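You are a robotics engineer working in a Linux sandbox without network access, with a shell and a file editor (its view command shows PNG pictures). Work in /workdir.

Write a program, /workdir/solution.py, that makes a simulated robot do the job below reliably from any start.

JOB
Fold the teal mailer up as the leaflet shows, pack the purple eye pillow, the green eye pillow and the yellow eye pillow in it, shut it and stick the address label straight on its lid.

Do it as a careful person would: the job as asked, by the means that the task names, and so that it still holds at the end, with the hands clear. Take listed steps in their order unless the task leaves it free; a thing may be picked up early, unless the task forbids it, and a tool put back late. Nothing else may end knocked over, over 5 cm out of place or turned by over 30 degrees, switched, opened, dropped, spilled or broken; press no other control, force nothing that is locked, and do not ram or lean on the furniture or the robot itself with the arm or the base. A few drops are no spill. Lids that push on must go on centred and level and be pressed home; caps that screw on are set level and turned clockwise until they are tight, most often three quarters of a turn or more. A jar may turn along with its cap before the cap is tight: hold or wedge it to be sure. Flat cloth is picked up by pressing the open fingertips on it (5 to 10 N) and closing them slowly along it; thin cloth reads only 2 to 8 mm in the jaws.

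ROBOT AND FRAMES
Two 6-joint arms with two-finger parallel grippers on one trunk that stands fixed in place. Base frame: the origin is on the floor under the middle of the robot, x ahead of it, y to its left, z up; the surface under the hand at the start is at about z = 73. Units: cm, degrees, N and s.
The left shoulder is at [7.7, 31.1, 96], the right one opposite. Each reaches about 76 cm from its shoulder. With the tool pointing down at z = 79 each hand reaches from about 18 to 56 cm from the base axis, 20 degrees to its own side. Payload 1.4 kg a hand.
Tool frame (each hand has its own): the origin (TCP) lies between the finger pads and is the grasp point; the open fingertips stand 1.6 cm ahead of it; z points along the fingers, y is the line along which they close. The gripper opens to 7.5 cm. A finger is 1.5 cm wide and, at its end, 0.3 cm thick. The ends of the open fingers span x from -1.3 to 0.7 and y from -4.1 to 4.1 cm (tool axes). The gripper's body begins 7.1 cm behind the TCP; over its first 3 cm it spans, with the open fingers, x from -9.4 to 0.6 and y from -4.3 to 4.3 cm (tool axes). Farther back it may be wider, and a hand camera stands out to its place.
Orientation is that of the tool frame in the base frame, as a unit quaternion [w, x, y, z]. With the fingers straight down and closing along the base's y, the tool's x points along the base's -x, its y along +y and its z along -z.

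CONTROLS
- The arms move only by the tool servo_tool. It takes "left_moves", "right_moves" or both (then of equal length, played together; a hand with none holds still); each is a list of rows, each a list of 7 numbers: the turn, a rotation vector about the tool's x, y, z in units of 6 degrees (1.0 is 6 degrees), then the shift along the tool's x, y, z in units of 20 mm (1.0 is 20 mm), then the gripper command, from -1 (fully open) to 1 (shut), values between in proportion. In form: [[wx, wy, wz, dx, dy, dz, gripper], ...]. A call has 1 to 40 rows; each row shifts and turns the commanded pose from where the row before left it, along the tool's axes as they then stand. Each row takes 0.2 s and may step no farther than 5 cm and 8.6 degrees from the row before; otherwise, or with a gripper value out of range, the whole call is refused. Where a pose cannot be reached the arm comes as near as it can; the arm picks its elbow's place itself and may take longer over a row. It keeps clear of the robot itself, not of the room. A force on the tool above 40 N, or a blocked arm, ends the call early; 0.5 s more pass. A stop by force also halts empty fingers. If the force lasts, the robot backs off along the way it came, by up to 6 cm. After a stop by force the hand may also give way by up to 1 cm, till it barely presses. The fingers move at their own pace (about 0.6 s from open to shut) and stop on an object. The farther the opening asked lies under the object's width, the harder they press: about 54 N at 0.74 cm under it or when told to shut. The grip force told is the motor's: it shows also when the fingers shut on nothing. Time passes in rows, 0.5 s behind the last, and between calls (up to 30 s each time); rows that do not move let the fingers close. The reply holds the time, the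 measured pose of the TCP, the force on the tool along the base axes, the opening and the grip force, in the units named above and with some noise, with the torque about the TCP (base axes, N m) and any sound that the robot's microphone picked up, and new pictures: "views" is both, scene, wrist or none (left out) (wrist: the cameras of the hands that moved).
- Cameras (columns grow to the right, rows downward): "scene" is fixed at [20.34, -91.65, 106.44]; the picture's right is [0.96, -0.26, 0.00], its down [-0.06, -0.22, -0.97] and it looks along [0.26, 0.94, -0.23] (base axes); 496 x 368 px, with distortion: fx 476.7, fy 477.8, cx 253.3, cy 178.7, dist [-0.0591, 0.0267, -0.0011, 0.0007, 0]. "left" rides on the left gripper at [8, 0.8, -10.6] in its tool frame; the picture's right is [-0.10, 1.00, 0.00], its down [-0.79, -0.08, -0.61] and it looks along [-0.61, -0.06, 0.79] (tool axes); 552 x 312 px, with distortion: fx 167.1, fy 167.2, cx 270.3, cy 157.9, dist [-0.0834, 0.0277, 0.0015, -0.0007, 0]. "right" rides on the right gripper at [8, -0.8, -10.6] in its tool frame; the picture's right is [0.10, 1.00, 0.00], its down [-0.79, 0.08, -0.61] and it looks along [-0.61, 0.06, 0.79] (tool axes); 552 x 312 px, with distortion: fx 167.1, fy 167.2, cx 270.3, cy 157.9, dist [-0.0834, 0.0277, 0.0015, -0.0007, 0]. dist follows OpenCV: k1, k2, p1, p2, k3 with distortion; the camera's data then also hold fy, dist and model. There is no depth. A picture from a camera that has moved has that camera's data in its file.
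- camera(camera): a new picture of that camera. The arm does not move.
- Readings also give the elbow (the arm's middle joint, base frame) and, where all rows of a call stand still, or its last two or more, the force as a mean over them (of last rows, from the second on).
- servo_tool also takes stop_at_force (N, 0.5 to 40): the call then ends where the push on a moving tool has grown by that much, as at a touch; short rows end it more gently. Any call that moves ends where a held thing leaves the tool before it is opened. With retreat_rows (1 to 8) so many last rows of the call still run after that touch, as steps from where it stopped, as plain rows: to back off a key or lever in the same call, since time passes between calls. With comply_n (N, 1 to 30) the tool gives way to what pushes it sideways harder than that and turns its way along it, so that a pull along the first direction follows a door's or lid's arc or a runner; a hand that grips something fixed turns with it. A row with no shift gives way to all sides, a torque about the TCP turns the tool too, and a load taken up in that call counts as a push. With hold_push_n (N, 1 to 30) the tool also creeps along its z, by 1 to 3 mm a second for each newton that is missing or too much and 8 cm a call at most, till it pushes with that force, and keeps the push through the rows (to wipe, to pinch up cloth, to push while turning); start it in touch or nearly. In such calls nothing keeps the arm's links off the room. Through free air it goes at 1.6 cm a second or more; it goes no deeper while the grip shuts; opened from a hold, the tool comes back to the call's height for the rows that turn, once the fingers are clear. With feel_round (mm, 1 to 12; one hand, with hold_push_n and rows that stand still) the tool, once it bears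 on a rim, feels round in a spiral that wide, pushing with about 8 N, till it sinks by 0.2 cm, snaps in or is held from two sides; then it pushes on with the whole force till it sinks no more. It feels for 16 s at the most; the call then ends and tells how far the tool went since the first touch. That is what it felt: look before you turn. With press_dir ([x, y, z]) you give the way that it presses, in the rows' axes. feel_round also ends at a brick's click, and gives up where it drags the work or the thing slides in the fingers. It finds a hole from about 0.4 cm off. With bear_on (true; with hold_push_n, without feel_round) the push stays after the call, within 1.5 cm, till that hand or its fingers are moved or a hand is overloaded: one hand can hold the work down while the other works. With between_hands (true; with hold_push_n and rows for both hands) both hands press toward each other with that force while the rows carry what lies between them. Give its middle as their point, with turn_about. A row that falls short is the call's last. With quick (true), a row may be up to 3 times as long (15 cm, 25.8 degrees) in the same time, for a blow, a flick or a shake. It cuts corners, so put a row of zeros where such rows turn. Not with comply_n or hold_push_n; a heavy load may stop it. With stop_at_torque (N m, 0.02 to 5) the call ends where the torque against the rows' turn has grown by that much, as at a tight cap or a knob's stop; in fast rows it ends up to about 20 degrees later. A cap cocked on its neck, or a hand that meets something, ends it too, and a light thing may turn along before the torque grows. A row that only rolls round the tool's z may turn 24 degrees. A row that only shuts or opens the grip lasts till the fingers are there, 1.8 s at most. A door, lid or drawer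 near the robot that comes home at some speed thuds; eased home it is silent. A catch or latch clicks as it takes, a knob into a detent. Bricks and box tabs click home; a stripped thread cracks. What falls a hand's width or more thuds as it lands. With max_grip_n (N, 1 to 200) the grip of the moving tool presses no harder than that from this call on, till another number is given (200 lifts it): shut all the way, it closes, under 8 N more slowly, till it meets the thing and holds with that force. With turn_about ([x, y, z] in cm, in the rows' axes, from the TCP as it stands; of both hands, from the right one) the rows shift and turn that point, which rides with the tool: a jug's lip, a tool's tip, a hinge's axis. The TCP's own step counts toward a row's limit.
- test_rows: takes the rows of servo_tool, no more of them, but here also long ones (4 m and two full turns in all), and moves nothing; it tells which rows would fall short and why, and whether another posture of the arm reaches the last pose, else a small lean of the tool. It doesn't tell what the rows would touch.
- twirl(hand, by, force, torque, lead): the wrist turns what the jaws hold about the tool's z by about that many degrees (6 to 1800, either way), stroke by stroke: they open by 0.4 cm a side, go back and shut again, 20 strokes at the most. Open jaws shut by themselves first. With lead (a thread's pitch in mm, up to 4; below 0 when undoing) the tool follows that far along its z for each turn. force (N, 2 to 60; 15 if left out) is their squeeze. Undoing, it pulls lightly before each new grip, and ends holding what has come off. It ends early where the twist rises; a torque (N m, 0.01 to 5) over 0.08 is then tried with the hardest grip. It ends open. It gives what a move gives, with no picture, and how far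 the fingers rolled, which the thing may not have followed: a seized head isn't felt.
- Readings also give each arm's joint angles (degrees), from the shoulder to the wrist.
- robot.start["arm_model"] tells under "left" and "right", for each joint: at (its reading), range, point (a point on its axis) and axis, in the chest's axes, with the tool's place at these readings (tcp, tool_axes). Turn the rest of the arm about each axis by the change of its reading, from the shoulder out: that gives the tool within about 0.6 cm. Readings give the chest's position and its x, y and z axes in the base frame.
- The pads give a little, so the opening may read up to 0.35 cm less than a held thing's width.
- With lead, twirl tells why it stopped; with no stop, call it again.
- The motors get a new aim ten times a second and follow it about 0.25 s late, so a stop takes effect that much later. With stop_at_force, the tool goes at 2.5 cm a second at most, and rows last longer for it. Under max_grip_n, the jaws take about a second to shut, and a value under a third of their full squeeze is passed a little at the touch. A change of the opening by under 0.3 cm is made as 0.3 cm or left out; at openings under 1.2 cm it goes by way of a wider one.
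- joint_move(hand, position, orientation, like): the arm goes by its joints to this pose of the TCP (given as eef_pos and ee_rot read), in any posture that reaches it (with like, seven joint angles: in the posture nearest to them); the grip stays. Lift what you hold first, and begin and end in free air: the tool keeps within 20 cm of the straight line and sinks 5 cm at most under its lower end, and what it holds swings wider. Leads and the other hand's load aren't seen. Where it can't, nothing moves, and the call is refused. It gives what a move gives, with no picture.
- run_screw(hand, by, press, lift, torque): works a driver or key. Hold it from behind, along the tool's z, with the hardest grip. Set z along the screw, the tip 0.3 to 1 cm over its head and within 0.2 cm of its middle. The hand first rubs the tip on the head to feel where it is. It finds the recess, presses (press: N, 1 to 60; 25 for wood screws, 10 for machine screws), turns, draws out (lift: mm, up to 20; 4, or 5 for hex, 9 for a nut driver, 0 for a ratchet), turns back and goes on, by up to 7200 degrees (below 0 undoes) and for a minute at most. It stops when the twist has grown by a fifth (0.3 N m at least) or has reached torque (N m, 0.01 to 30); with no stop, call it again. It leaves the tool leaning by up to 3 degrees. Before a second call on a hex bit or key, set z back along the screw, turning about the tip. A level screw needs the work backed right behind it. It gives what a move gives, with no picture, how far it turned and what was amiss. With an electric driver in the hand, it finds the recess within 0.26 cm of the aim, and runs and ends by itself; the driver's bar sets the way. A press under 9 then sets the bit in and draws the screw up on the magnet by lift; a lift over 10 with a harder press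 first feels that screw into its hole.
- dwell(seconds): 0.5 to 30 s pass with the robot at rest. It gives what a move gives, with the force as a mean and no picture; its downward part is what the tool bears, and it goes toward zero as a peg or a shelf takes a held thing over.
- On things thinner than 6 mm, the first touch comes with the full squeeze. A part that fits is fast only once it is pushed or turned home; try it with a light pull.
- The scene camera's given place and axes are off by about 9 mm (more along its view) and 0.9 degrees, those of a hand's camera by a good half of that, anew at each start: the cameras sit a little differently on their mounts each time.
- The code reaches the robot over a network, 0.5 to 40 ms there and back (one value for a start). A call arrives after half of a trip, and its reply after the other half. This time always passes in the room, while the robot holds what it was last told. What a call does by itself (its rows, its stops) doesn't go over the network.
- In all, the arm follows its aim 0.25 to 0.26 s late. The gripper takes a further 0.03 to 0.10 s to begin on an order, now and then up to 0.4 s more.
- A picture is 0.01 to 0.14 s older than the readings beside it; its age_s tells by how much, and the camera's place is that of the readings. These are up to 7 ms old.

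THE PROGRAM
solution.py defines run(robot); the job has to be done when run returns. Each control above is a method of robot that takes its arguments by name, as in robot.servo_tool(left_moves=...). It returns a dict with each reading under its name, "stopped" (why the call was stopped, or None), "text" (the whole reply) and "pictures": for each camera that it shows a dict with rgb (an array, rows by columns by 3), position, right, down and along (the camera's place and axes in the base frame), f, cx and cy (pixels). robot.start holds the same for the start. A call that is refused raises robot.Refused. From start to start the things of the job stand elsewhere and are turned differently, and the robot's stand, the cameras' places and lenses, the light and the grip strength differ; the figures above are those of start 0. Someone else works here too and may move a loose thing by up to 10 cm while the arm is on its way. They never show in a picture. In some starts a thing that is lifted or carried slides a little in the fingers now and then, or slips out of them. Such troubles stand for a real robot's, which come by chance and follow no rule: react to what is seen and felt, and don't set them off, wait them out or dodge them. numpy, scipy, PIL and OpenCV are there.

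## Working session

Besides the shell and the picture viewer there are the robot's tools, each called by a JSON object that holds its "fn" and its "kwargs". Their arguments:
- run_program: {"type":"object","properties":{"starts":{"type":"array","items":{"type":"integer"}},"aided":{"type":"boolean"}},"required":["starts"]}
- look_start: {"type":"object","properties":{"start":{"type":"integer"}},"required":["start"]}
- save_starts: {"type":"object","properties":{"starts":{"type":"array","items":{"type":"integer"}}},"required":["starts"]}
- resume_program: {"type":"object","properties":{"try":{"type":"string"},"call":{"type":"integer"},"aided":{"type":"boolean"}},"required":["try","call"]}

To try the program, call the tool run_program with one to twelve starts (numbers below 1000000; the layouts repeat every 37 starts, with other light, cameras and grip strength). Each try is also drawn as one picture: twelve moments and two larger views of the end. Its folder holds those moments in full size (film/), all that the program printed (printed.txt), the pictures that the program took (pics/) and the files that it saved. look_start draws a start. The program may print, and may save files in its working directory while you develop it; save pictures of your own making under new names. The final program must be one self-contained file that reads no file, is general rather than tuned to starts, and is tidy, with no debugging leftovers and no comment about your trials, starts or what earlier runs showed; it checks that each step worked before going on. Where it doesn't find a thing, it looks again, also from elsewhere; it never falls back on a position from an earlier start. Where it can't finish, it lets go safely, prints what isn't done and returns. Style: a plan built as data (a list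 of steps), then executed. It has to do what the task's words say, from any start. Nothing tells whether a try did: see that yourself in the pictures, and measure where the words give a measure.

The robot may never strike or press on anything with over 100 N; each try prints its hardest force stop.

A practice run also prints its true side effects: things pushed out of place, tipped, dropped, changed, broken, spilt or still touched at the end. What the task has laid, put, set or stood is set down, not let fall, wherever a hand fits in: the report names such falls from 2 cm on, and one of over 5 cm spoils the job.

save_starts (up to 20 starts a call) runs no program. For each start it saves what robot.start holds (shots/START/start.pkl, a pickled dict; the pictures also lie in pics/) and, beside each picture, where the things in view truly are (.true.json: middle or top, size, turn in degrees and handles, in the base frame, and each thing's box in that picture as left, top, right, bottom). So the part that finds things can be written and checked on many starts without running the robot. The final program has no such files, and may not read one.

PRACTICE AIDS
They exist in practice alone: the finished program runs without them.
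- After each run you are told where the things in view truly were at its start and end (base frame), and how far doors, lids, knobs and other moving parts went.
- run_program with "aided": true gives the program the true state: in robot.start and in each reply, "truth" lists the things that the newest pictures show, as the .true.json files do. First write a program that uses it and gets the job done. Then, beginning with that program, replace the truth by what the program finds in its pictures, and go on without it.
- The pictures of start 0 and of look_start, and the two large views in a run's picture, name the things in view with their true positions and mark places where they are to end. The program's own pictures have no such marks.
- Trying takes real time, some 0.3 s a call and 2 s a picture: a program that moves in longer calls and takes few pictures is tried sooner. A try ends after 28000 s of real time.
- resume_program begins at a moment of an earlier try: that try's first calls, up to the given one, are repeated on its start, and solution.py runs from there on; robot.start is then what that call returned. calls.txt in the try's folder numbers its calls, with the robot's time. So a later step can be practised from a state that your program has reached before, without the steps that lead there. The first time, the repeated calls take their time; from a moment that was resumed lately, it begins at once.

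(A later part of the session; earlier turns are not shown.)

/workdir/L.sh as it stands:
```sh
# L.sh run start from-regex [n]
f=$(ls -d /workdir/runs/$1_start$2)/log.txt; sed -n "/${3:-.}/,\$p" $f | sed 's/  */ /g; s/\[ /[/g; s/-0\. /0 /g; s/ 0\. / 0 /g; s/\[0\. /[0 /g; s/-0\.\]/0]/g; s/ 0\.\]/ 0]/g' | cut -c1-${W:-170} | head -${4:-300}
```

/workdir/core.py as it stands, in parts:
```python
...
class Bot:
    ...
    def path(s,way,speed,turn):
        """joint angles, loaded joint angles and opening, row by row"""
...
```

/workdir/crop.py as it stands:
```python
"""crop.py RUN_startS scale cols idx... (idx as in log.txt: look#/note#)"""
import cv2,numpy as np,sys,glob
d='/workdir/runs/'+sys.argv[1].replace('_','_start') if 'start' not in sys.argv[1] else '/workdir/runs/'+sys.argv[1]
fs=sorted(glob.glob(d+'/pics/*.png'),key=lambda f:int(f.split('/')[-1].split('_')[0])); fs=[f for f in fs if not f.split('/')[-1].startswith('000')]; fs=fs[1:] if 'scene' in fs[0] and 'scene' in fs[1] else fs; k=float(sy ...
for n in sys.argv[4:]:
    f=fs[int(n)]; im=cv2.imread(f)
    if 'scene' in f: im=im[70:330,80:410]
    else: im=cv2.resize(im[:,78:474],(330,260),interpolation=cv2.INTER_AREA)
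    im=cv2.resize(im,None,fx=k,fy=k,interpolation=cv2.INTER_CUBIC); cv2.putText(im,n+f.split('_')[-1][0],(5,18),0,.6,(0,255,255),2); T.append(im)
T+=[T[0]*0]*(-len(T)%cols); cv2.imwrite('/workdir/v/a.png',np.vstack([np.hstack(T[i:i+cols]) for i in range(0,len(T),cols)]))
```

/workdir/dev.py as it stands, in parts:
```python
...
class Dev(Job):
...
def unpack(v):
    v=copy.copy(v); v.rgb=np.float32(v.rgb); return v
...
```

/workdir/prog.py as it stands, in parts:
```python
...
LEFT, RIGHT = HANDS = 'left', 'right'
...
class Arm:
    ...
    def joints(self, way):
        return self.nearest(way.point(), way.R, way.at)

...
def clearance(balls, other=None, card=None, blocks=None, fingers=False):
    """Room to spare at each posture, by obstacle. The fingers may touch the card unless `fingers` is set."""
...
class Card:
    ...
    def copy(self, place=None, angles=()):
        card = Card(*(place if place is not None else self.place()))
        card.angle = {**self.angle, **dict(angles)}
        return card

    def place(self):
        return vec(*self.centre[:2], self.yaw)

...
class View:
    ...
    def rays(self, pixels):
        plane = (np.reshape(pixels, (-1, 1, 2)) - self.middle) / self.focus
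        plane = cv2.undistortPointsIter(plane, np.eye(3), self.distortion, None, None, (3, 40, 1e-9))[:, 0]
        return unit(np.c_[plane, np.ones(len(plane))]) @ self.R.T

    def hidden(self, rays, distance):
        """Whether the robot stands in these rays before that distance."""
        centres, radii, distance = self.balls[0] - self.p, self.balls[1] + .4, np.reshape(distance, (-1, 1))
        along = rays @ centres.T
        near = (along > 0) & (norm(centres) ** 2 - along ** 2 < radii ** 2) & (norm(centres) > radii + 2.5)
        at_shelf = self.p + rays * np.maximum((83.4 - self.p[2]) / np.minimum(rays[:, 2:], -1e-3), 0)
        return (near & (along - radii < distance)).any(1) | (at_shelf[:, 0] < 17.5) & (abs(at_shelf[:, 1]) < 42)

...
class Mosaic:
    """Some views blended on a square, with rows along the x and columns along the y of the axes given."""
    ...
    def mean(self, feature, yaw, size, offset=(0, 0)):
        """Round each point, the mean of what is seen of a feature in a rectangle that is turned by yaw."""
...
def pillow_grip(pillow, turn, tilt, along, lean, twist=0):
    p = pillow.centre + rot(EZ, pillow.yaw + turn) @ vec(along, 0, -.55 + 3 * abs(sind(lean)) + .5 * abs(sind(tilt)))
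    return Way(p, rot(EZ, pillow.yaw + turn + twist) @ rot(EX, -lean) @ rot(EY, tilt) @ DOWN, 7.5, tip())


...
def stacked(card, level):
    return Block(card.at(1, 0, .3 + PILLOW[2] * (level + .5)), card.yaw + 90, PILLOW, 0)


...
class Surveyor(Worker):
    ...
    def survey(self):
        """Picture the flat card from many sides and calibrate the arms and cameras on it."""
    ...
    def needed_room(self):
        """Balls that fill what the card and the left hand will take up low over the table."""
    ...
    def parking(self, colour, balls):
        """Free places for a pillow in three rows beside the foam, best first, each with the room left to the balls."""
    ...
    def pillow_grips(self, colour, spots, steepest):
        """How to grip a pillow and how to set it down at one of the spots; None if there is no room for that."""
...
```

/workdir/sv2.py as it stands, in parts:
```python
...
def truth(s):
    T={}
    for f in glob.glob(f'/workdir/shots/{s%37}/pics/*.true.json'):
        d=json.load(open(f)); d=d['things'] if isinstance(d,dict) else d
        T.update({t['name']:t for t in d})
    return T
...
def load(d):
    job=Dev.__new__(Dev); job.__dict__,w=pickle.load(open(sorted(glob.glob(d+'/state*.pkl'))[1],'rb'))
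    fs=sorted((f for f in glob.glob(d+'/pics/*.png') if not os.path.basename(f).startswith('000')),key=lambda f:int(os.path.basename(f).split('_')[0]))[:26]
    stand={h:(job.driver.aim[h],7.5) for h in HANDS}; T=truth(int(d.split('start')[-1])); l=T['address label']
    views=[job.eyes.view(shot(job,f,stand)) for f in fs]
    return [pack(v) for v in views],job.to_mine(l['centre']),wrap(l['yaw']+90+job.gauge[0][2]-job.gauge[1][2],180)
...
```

View /workdir/v/a.png

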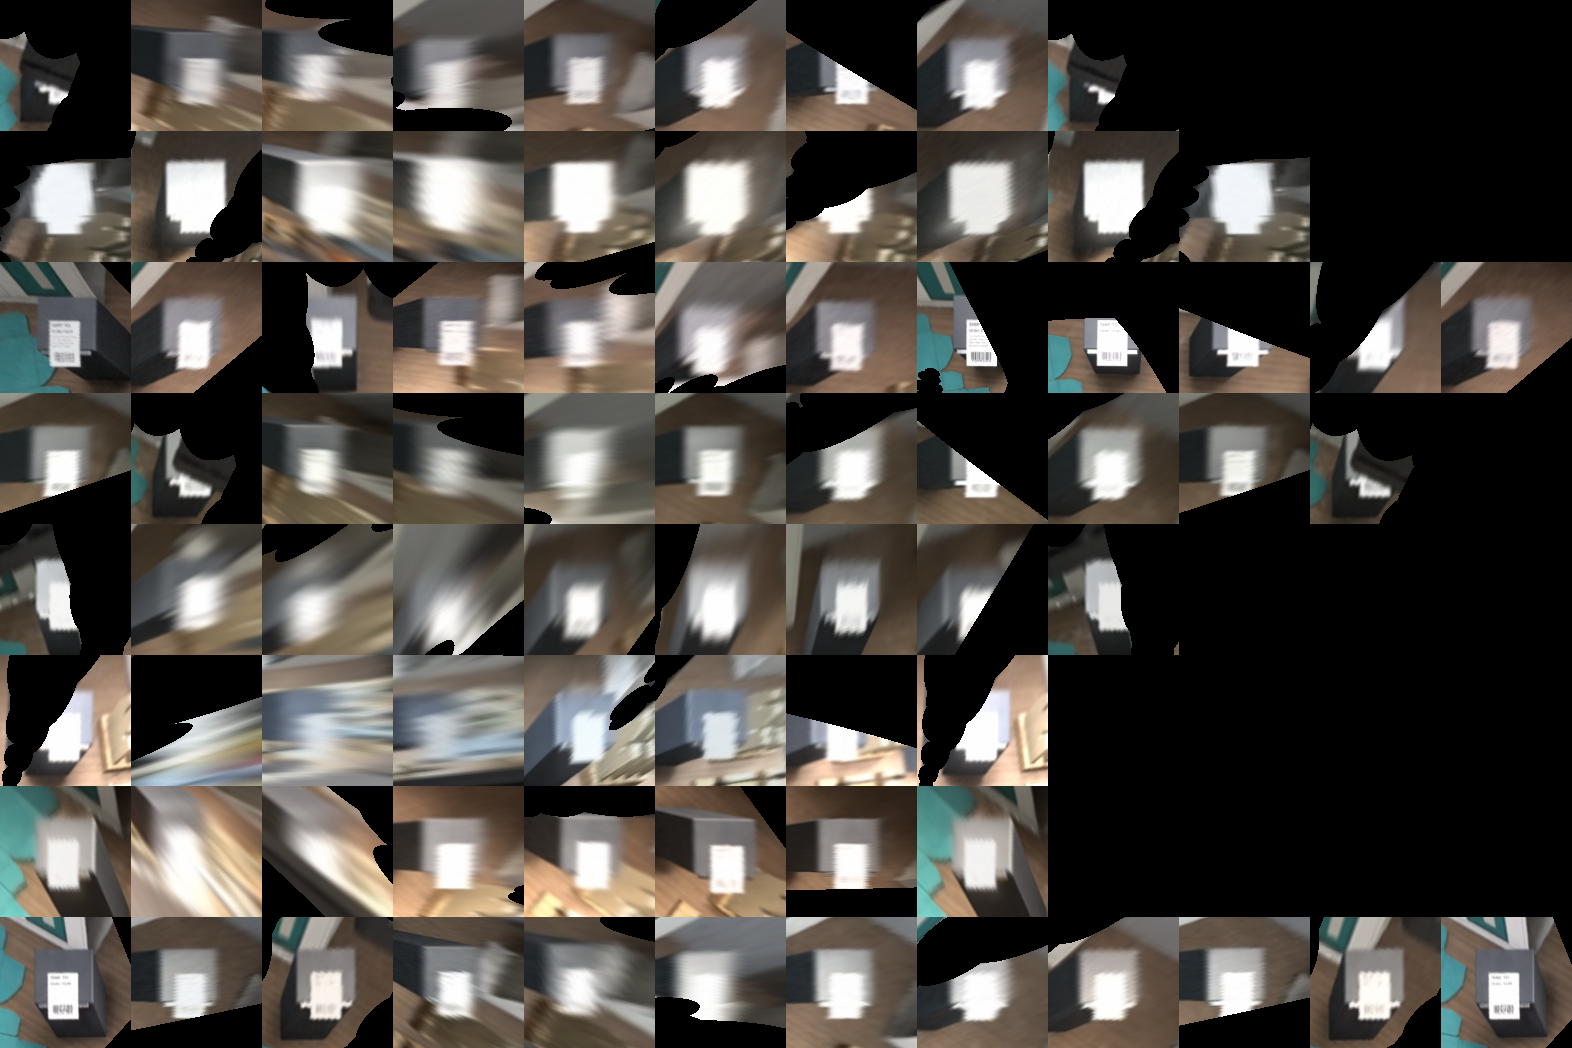

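```bash
cd /workdir; cat > t18.py <<'E'
from sv2 import *
D=pickle.load(open('/tmp/survey.pkl','rb')); ims=[]
for k,i in(('124_start28',2),('124_start24',1)):
    v=unpack(D[k][0][i]); px=np.mgrid[0:552,0:312].transpose(2,1,0).astype(float); h=np.concatenate([v.hidden(r,999) for r in np.array_split(v.rays(px),20)]).reshape(312,552)
    im=np.uint8(np.clip((v.rgb/255)**.6*255,0,255))[...,::-1].copy(); cs,_=cv2.findContours(np.uint8(h),cv2.RETR_LIST,cv2.CHAIN_APPROX_NONE); cv2.drawContours(im,cs,-1,(0,0,255),1); ims.append(cv2.resize(im,None,fx=1.4,fy=1.4))
# mean picture of the feeder
acc=0;n=0
for k,(views,c,yaw) in D.items():
    m=Mosaic([unpack(v) for v in views],c,12,.055,rot(EZ,yaw)); L=m.light.mean(-1); acc=acc+(L-np.median(L[m.seen]))*m.seen; n=n+m.seen
A=acc/n; mid=len(A)//2; im=np.uint8(np.clip(A*120+110,0,255)); im=cv2.resize(np.dstack([im]*3)[::-1,::-1],(437,437))
cv2.imwrite('v/a.png',np.vstack([np.hstack(ims),np.hstack([im,np.zeros((437,ims[0].shape[1]*2-437,3),np.uint8)])]))
print('along',A[::9,mid-20:mid+20].mean(1).round(2).tolist()); print('along side',A[::9,mid+75:mid+85].mean(1).round(2).tolist()); print('across',A[mid+100:mid+150,::9].mean(0).round(2).tolist(), (np.arange(len(A))[::9]-mid)[[0,1,-1]]*.055)
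for s in range(12):
    T=truth(s)
    if 'label feeder' in T: print(T['label feeder']); break
E
python3 t18.py
```

```text
along [0.08, 0.05, 0.01, -0.02, -0.06, -0.09, -0.13, -0.17, -0.21, -0.26, -0.29, -0.32, -0.33, -0.32, -0.17, 0.45, 0.85, 0.84, 0.77, 0.75, 0.76, 0.82, 0.85, 0.85, 0.85, 0.86, 0.86, 0.85, 0.85, 0.82, 0.84, 0.83, 0.82, 0.76, 0.53, 0.41, 0.39, 0.38, 0.37, 0.36, 0.35, 0.33, 0.31, 0.18, -0.06, -0.2, -0.23, -0.24, -0.25]
along side [0.16, 0.14, 0.11, 0.07, 0.04, 0.01, -0.03, -0.06, -0.11, -0.14, -0.19, -0.23, -0.27, -0.28, -0.32, -0.35, -0.37, -0.4, -0.37, -0.21, 0.31, 0.56, 0.35, 0.37, 0.39, 0.38, 0.38, 0.37, 0.37, 0.37, 0.37, 0.37, 0.35, 0.36, 0.36, 0.35, 0.35, 0.35, 0.35, 0.34, 0.33, 0.32, 0.29, 0.21, 0.01, -0.11, -0.17, -0.2, -0.2]
across [-0.31, -0.3, -0.3, -0.31, -0.31, -0.31, -0.32, -0.32, -0.32, -0.31, -0.3, -0.23, -0.07, 0.23, 0.29, 0.3, 0.31, 0.32, 0.33, 0.34, 0.35, 0.35, 0.36, 0.36, 0.37, 0.37, 0.37, 0.37, 0.38, 0.38, 0.38, 0.37, 0.36, 0.34, 0.34, 0.31, 0.15, -0.14, -0.18, -0.18, -0.18, -0.16, -0.14, -0.13, -0.12, -0.12, -0.11, -0.1, -0.08] [-12.  -11.5  11.8]
```

View /workdir/v/a.png

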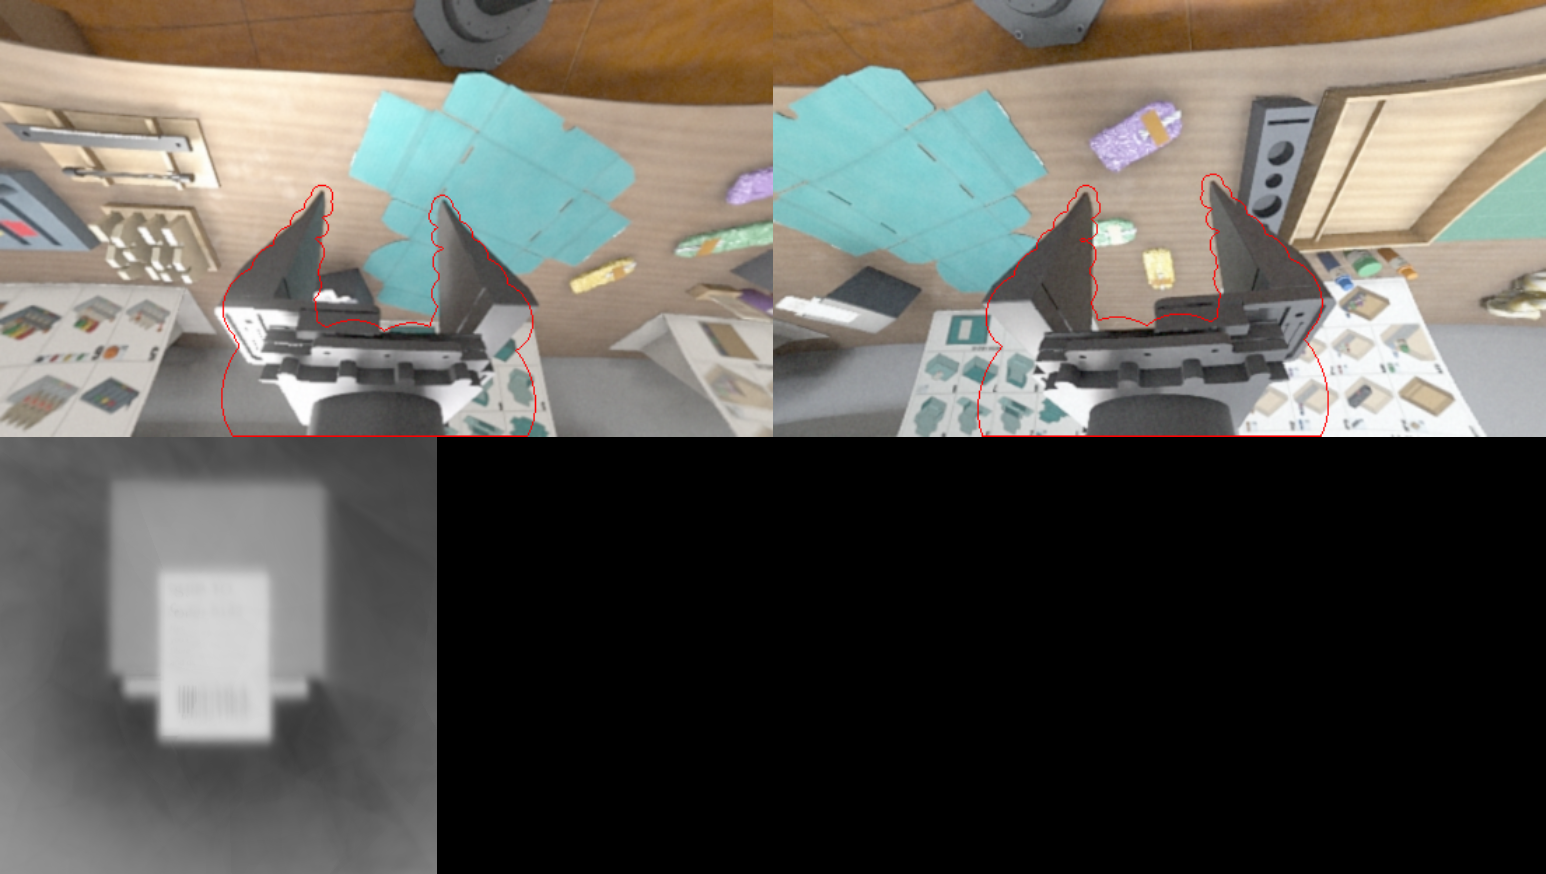

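```bash
cd /workdir; for s in 15 28 29; do echo == $s; sh L.sh 124 $s '1\.0 clear' 9; done; python3 - <<'E'
import sys; sys.path.insert(0,'/workdir')
from dev import *
for n in (436,):
    job=Dev.__new__(Dev); job.__dict__,w=pickle.load(open(f'runs/124_start19/state{n:04d}.pkl','rb'))
    print(job.blocks['green'].centre,job.card.place(),job.pillow_grips('green',[stacked(job.card,1)],20)[0])
E
sed -n '436,444p' runs/124_start19/calls.txt | tr '\n' ';'; python3 crop.py 124_19 1.5 3 123 124 125 126 132 134
```

```text
== 15
[52] t=79 1.0 clear_pillows
 pillow#26 purple True [36.8 34.9 73.9] 20 err [0.9 -0.1 0 ] 0 tilt 0
 carried purple [36.8 34.9 73.4] -> [35. 43. 73.4] True [5.1, 5.1, 5.1]
 pillow#27 green True [50.1 31.1 73.9] -89 err [0.3 -0.5 0 ] 1 tilt 0
 carried green [50.1 31.1 73.4] -> [43.5 43. 73.4] True [5.1, 5.1, 5.1]
 pillow#28 yellow True [64.2 28.7 73.9] 74 err [0.3 -0.2 0 ] 0 tilt 0
 STOP stopped in row 2 (left hand): the force on the tool passed its limit a of 3
 TROUBLE stopped in row 2 (left hand): the force on the tool passed its limit at 40 N (the readings are from after the stop); the commanded pose is now the measured one [
 note#29 trouble [39.1 -2. 12.7] 0 
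== 28
[52] t=78 1.0 clear_pillows
 pillow#26 purple True [33.1 26.5 73.9] -61 err [0.5 -0.8 0 ] -1 tilt 0
 carried purple [33.1 26.5 73.4] -> [35. 33. 73.4] True [5.1, 5.1, 5.1]
 pillow#27 green True [44.9 29.9 73.9] -62 err [0 -0.3 0 ] 0 tilt 0
 carried green [44.9 29.9 73.4] -> [43.5 33. 73.4] True [5.1, 5.1, 5.1]
 pillow#28 yellow False [53.4 15.6 73.9] -48 err [-2.1 0.6 0 ] 0 tilt 0
 pillow#29 yellow False [56.7 13.9 73.9] -48 err [1.2 -1.2 0 ] 0 tilt 0
 pillow#30 yellow True [56.4 14.1 73.9] -48 err [1. -0.9 0 ] 0 tilt 0
 STOP stopped in row 1 (left hand): the force on the tool passed its limit a of 3
== 29
[52] t=78 1.0 clear_pillows
 pillow#26 yellow True [53.3 28.2 73.9] -54 err [0.1 -0.3 0 ] 0 tilt 0
 STOP stopped in row 2 (left hand): the force on the tool passed its limit a of 3
 TROUBLE stopped in row 2 (left hand): the force on the tool passed its limit at 40 N (the readings are from after the stop); the commanded pose is now the measured one [
 note#27 trouble [32.9 -8. 20.1] 0 
 RECOVER
 look#30 lr 513/6 [32.9 -8. 20.1] err [0 0 0] 
[74] t=116 1.0 clear_pillows
 pillow#33 yellow False [51.2 36.2 73.9] -92 err [0.4 3.4 0 ] -1 tilt 0
[30.7  9.1 73.9] [41.4 -1.8  3.2] [0, 0, 0, 0, 0]
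436 678.2 s camera;437 679.7 s servo_tool;438 679.8 s camera;439 679.8 s camera;440 683.5 s servo_tool;441 683.5 s camera;442 685.1 s servo_tool;443 685.9 s servo_tool;444 687.4 s dwell;
```

View /workdir/v/a.png

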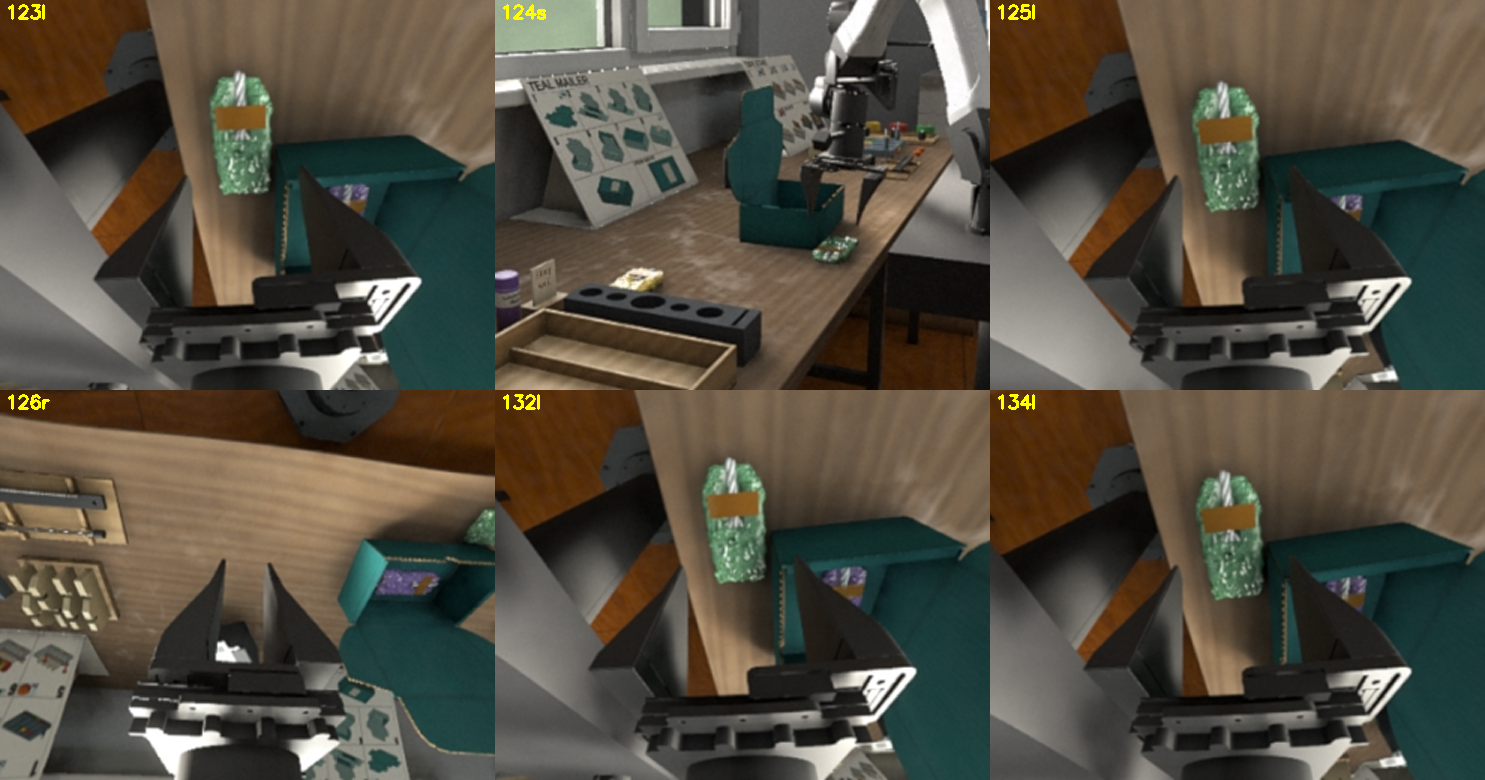

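```bash
cd /workdir; sed -n '53,66p' runs/124_start29/calls.txt | tr '\n' ';'; echo; sed -n '72,86p' runs/124_start15/calls.txt | tr '\n' ';'; echo; python3 - <<'E'
import sys; sys.path.insert(0,'/workdir')
from dev import *
job=Dev.__new__(Dev); job.__dict__,w=pickle.load(open(f'runs/124_start29/state0052.pkl','rb'))
balls=job.needed_room(); sp=job.parking('yellow',balls); best=sp[0][0]
g,goal,spot=job.pillow_grips('yellow',[s for r,s in sp if r>best-1],55); print(g,goal.p,spot.centre,{k:b.centre for k,b in job.blocks.items()})
for w in (pillow_grip(job.blocks['yellow'],*g),goal):
    q=job.arm[LEFT].joints(w); print(q.round(),{k:round(v,1) for k,v in clearance(job.arm[LEFT].balls(q,7.5),None,None,job.blocks).items()})
E
sh L.sh 124 29 'RECOVER' 12;  python3 crop.py 124_29 1.5 3 26 27 28; cp v/a.png v/b.png;  python3 crop.py 124_15 1.5 3 28 29 30; python3 -c "
import cv2,numpy as np; cv2.imwrite('v/a.png',np.vstack([cv2.imread('v/b.png'),cv2.imread('v/a.png')]))"
```

```text
53 95.0 s servo_tool;54 95.0 s camera;55 96.7 s servo_tool;56 100.6 s servo_tool;57 101.5 s servo_tool;58 103.1 s servo_tool;59 104.6 s servo_tool;60 105.3 s servo_tool;61 106.0 s servo_tool;62 106.7 s servo_tool;63 107.7 s servo_tool;64 109.2 s dwell;65 109.9 s joint_move;66 110.6 s joint_move;
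72 120.9 s servo_tool;73 123.6 s servo_tool;74 123.7 s camera;75 125.6 s servo_tool;76 126.3 s servo_tool;77 127.0 s servo_tool;78 127.8 s servo_tool;79 131.7 s servo_tool;80 132.9 s servo_tool;81 134.6 s servo_tool;82 136.2 s servo_tool;83 136.9 s servo_tool;84 137.8 s servo_tool;85 138.5 s servo_tool;86 139.5 s servo_tool;
[0, 0, 0, 0, 0] [52.  33.8 73.4] [52.  33.8 73.9] {'purple': array([29.2, 26. , 73.9]), 'green': array([41.5, 23.6, 73.9]), 'label': array([ 50.8, -35.1,  80.5]), 'feeder': array([ 54.5, -36. ,  76.8]), 'foam': array([34. , 45.6, 75.3]), 'goods': array([69. , 56.3, 78. ]), 'gift tray': array([34. , 65.6, 77. ]), 'leaflet': array([79.1, -2. , 83. ]), 'yellow': array([53.3, 28.5, 73.9])}
[  4.  66.  54.  60.  89. -52.] {'table': np.float64(7.7), 'shelf': np.float64(28.9), 'shoulder': np.float64(30.9), 'purple': np.float64(15.4), 'green': np.float64(5.5), 'label': np.float64(48.1), 'feeder': np.float64(46.9), 'foam': np.float64(8.4), 'goods': np.float64(3.9), 'gift tray': np.float64(13.0), 'leaflet': np.float64(6.3), 'yellow': np.float64(0.9)}
[ -1.  56.  74.  50.  89. -93.] {'table': np.float64(7.7), 'shelf': np.float64(27.5), 'shoulder': np.float64(29.7), 'purple': np.float64(12.9), 'green': np.float64(4.8), 'label': np.float64(53.3), 'feeder': np.float64(52.4), 'foam': np.float64(7.3), 'goods': np.float64(1.0), 'gift tray': np.float64(7.6), 'leaflet': np.float64(12.4), 'yellow': np.float64(0.4)}
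 RECOVER
 look#30 lr 513/6 [32.9 -8. 20.1] err [0 0 0] 
[74] t=116 1.0 clear_pillows
 pillow#33 yellow False [51.2 36.2 73.9] -92 err [0.4 3.4 0 ] -1 tilt 0
 pillow#34 yellow False [51.1 32.6 73.9] -92 err [0.3 -0.2 0 ] -1 tilt 0
 pillow#35 yellow True [51.2 32.6 73.9] -91 err [0.4 -0.2 0 ] 0 tilt 0
 carried yellow [51.2 32.6 73.4] -> [52. 33.8 73.4] True [5.1, 5.1, 5.1]
 pillow#36 green True [41.6 23.5 73.9] -82 err [0.4 -0.7 0 ] -2 tilt 0
 carried green [41.6 23.5 73.4] -> [43.5 35.8 73.4] True [5.1, 5.1, 5.1]
 MOVED foam insert [36.7, 43.5, 75.3] [36.8, 45.3, 75.3]
 pillow#37 purple True [29.5 25.9 73.9] 63 err [0.2 -0.5 0 ] 0 tilt 0
 carried purple [29.5 25.9 73.4] -> [35. 35.8 73.4] True [5.1, 5.1, 5.1]
```

View /workdir/v/a.png

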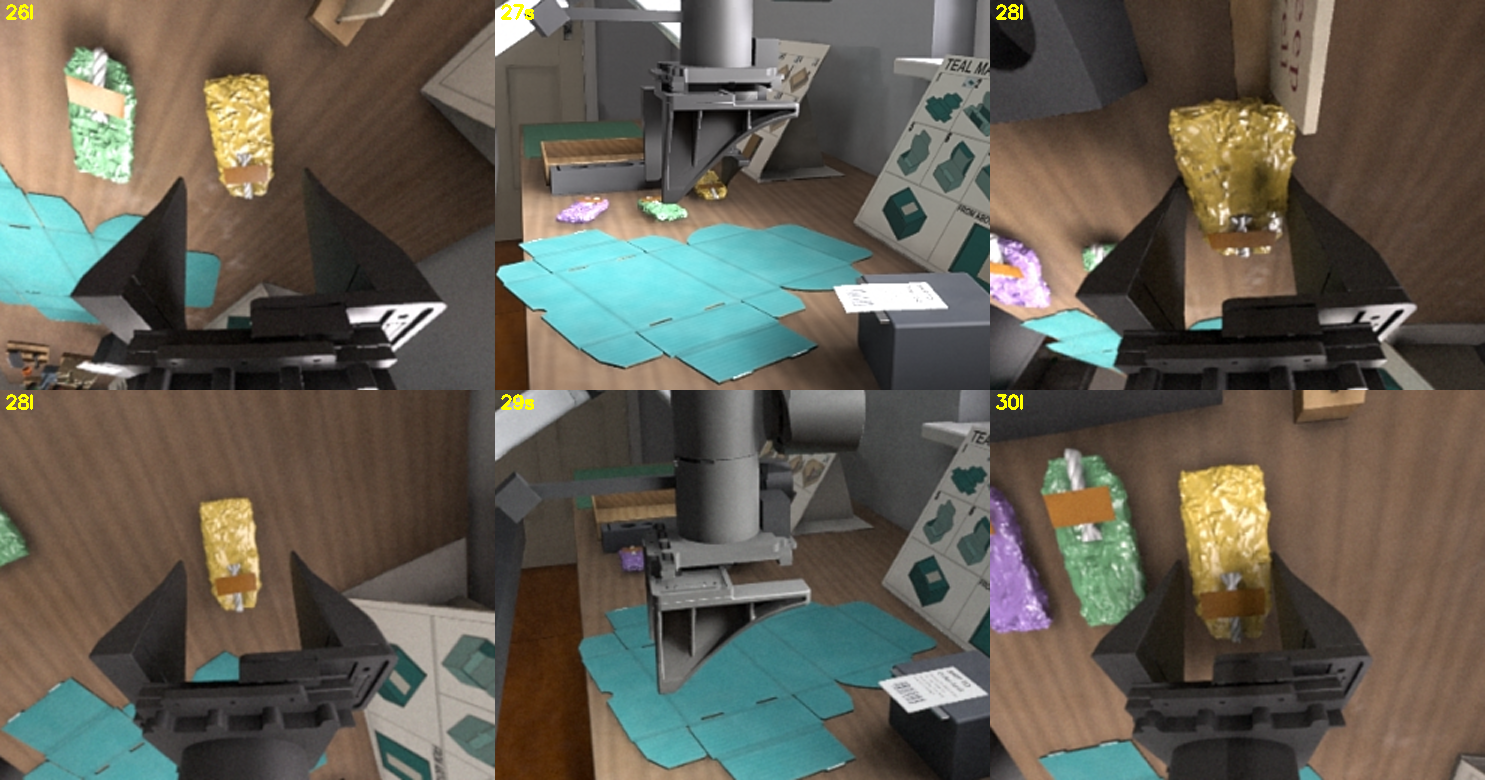

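```bash
cd /workdir; wc -l src/*; cat src/6_things.py
```

```text
   127 src/1_geometry.py
   299 src/2_arms.py
   123 src/3_card.py
   268 src/4_sight.py
   115 src/5_eyes.py
   123 src/6_things.py
   290 src/7a_poses.py
   187 src/7b_moves.py
   235 src/8a_survey.py
   360 src/8b_fold.py
   229 src/8c_finish.py
    68 src/9_plan.py
  2424 total
# ---------------------------------------------------------------- seeing the other things

COLOURS = {'purple': lambda a, b: np.minimum(-b, a + .1) / .15,
           'green': lambda a, b: np.minimum(-a, b + .2 * a) / .12,
           'yellow': lambda a, b: np.minimum(b - 1.2 * a - .05, .5 - 2 * np.abs(a - .16)) / .15}
PILLOW, LABEL, FEEDER, FOAM = (11.8, 5.4, 1.8), (9, 6, .3), (12, 12, 7.5), (23.4, 5.6, 4.6)


class Mosaic:
    """Some views blended on a square, with rows along the x and columns along the y of the axes given."""

    def __init__(self, views, centre, half, step, axes=np.eye(3)):
        self.step, ticks = step, np.arange(-int(half / step), int(half / step) + 1) * step
        self.points = centre + np.stack(np.meshgrid(ticks, ticks, 0, indexing='ij'), -1)[:, :, 0] @ axes.T
        layers, weights = [], []
        for view in views:
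            sight = self.points - view.p
            layers.append(sample(view.rgb, view.project(self.points)))
            weights.append(view.shows(self.points) * view.focus[0] ** 2 * -(sight @ axes[:, 2]) / norm(sight) ** 3)
        weights = np.array(weights)
        weights *= weights > .25 * weights.max(0)
        self.seen = weights.sum(0) > 0
        self.light = np.log((weights[..., None] * layers).sum(0) / (weights.sum(0)[..., None] + 1e-9) + 10)

    def chroma(self):
        return self.light[..., 0] - self.light[..., 1], self.light[..., 1] - self.light[..., 2]

    def mean(self, feature, yaw, size, offset=(0, 0)):
        """Round each point, the mean of what is seen of a feature in a rectangle that is turned by yaw."""
        reach = int((norm(vec(*size)) / 2 + norm(vec(*offset))) / self.step) + 1
        grid = np.moveaxis(np.mgrid[-reach:reach + 1, -reach:reach + 1], 0, -1) * self.step @ rot(EZ, yaw)[:2, :2]
        kernel = np.clip((vec(*size) / 2 - np.abs(grid - offset)) / self.step + .5, 0, 1).prod(-1)
        total, seen = (cv2.filter2D(np.float32(layer), -1, np.float32(kernel / kernel.sum()), borderType=0)
                       for layer in (feature * self.seen, self.seen))
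        return total / np.maximum(seen, .2), seen

    def best(self, score, yaws):
        scores = np.array([score(yaw) for yaw in yaws])
        i, row, column = np.unravel_index(scores.argmax(), scores.shape)
        return self.points[row, column], yaws[i], scores.max()


def search(views, centre, half, scorer, yaws, axes=np.eye(3)):
    """The place, yaw and score of the best match in a square: first coarsely, then finely."""
    mosaic = Mosaic(views, centre, half, .4, axes)
    place, yaw, _ = mosaic.best(scorer(mosaic), yaws)
    mosaic = Mosaic(views, place, 10, .125, axes)
    return mosaic.best(scorer(mosaic), yaw + np.arange(-7., 8))


def find_pillow(views, colour, centre, half):
    def scorer(mosaic):
        feature = np.clip(COLOURS[colour](*mosaic.chroma()), 0, 1)

        def score(yaw):
            inside, seen = mosaic.mean(feature, yaw, (11.6, 5.5))
            return (2 * inside - 1.9 * mosaic.mean(feature, yaw, (14.2, 8.5))[0]) * np.minimum(seen + .3, 1)
        return score

    place, yaw, score = search(views, centre, half, scorer, np.arange(-90., 90, 7.5))
    return Block(place, yaw, PILLOW, 0) if score > .25 else None


def find_label(views, centre, half, axes=np.eye(3)):
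    """The label is brighter than what lies beyond each of its sides."""
    def scorer(mosaic):
        bright = mosaic.light.min(-1)
        white = np.clip((bright - np.percentile(bright[mosaic.seen], 50) - .1) / .3, 0, 1) if mosaic.seen.any() else 0

        def score(yaw):
            sides = []
            for out, size in ((vec(4.5, 0), (.5, 5)), (vec(0, 3), (8, .5))):
                for k in (1, -1):
                    (inner, _), (outer, seen) = (mosaic.mean(bright, yaw, size, k * (out + d * unit(out)))
                                                 for d in (-.25, .4))
                    sides.append(np.tanh((inner - outer) * 3) * (seen > .3))
            return (np.mean(sides, 0) + np.min(sides, 0) / 2) * mosaic.mean(white, yaw, LABEL[:2])[0]
        return score

    place, yaw, score = search(views, centre, half, scorer, np.arange(-90., 90, 6), axes)
    return Block(place, yaw, LABEL, 2.5) if score > .2 else None


def feeder_under(label):
    return Block(vec(*label.centre[:2], TABLE + FEEDER[2] / 2) + label.R @ vec(3.8, 0, 0), label.yaw, FEEDER)


def find_foam(views):
    """The dark block that bounds the free part of the table on the left, by the foot of its right side."""
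    mosaic = Mosaic([view for view in views if view.p[1] < 35], (42, 48, TABLE), 24, .4)
    bright, warm = (layer - np.median(layer[mosaic.seen]) for layer in (mosaic.light.mean(-1), sum(mosaic.chroma())))
    dark = np.clip(-5 * warm, 0, 1) * np.clip(.5 - 2 * bright, 0, 1)

    def score(yaw):
        (inside, seen), (beside, _), (before, _) = (mosaic.mean(dark, yaw, (length, 1.6), offset) for length, offset in
                                                    ((23, (0, -1.4)), (23, (0, -3.4)), (2, (-13, -1.4))))
        return (inside - beside - .1 * before) * seen

    place, yaw, score = mosaic.best(score, [0])
    return Block(place + FOAM[2] / 2 * EZ, yaw, FOAM) if score > .25 else None


def find_leaflet(views, card):
    """The leaflet that stands beyond the card, by its foot: there the table gives way to paler, cooler paper."""
    far = card.cloud()[:, 0].max()
    mosaic = Mosaic(views, (far + 4, -2, TABLE), 14, .25)
    mosaic.seen &= tealness(np.exp(mosaic.light)) < .1
    paper, middle = mosaic.light.mean(-1) / 3 - sum(mosaic.chroma()), len(mosaic.points) // 2
    (beyond, seen), (before, seen_too) = (mosaic.mean(paper, 0, (1, 26), (x, 0)) for x in (.6, -.6))
    xs, step = mosaic.points[:, middle, 0], ((beyond - before) * (np.minimum(seen, seen_too) > .2))[:, middle]
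    step[(xs < far - .5) | (xs > far + 10)] = 0
    foot = xs[np.argmax(step > .85 * step.max())] if step.max() > .06 else far + 1
    return Block((foot + 10, -2, TABLE + 10), 0, (20, 44, 20), 0)


def surroundings(label, foam):
    """What must not be touched: the label and its feeder, and the goods beyond the foam and to the left of it."""
    x, y, _ = foam.centre
    return {'label': label, 'feeder': feeder_under(label), 'foam': foam,
            'goods': Block((x + 35, y + 10.7, TABLE + 5), 0, (40, 30, 10), .3),
            'gift tray': Block((x, y + 20, TABLE + 4), 0, (32, 30, 8), .5)}
```

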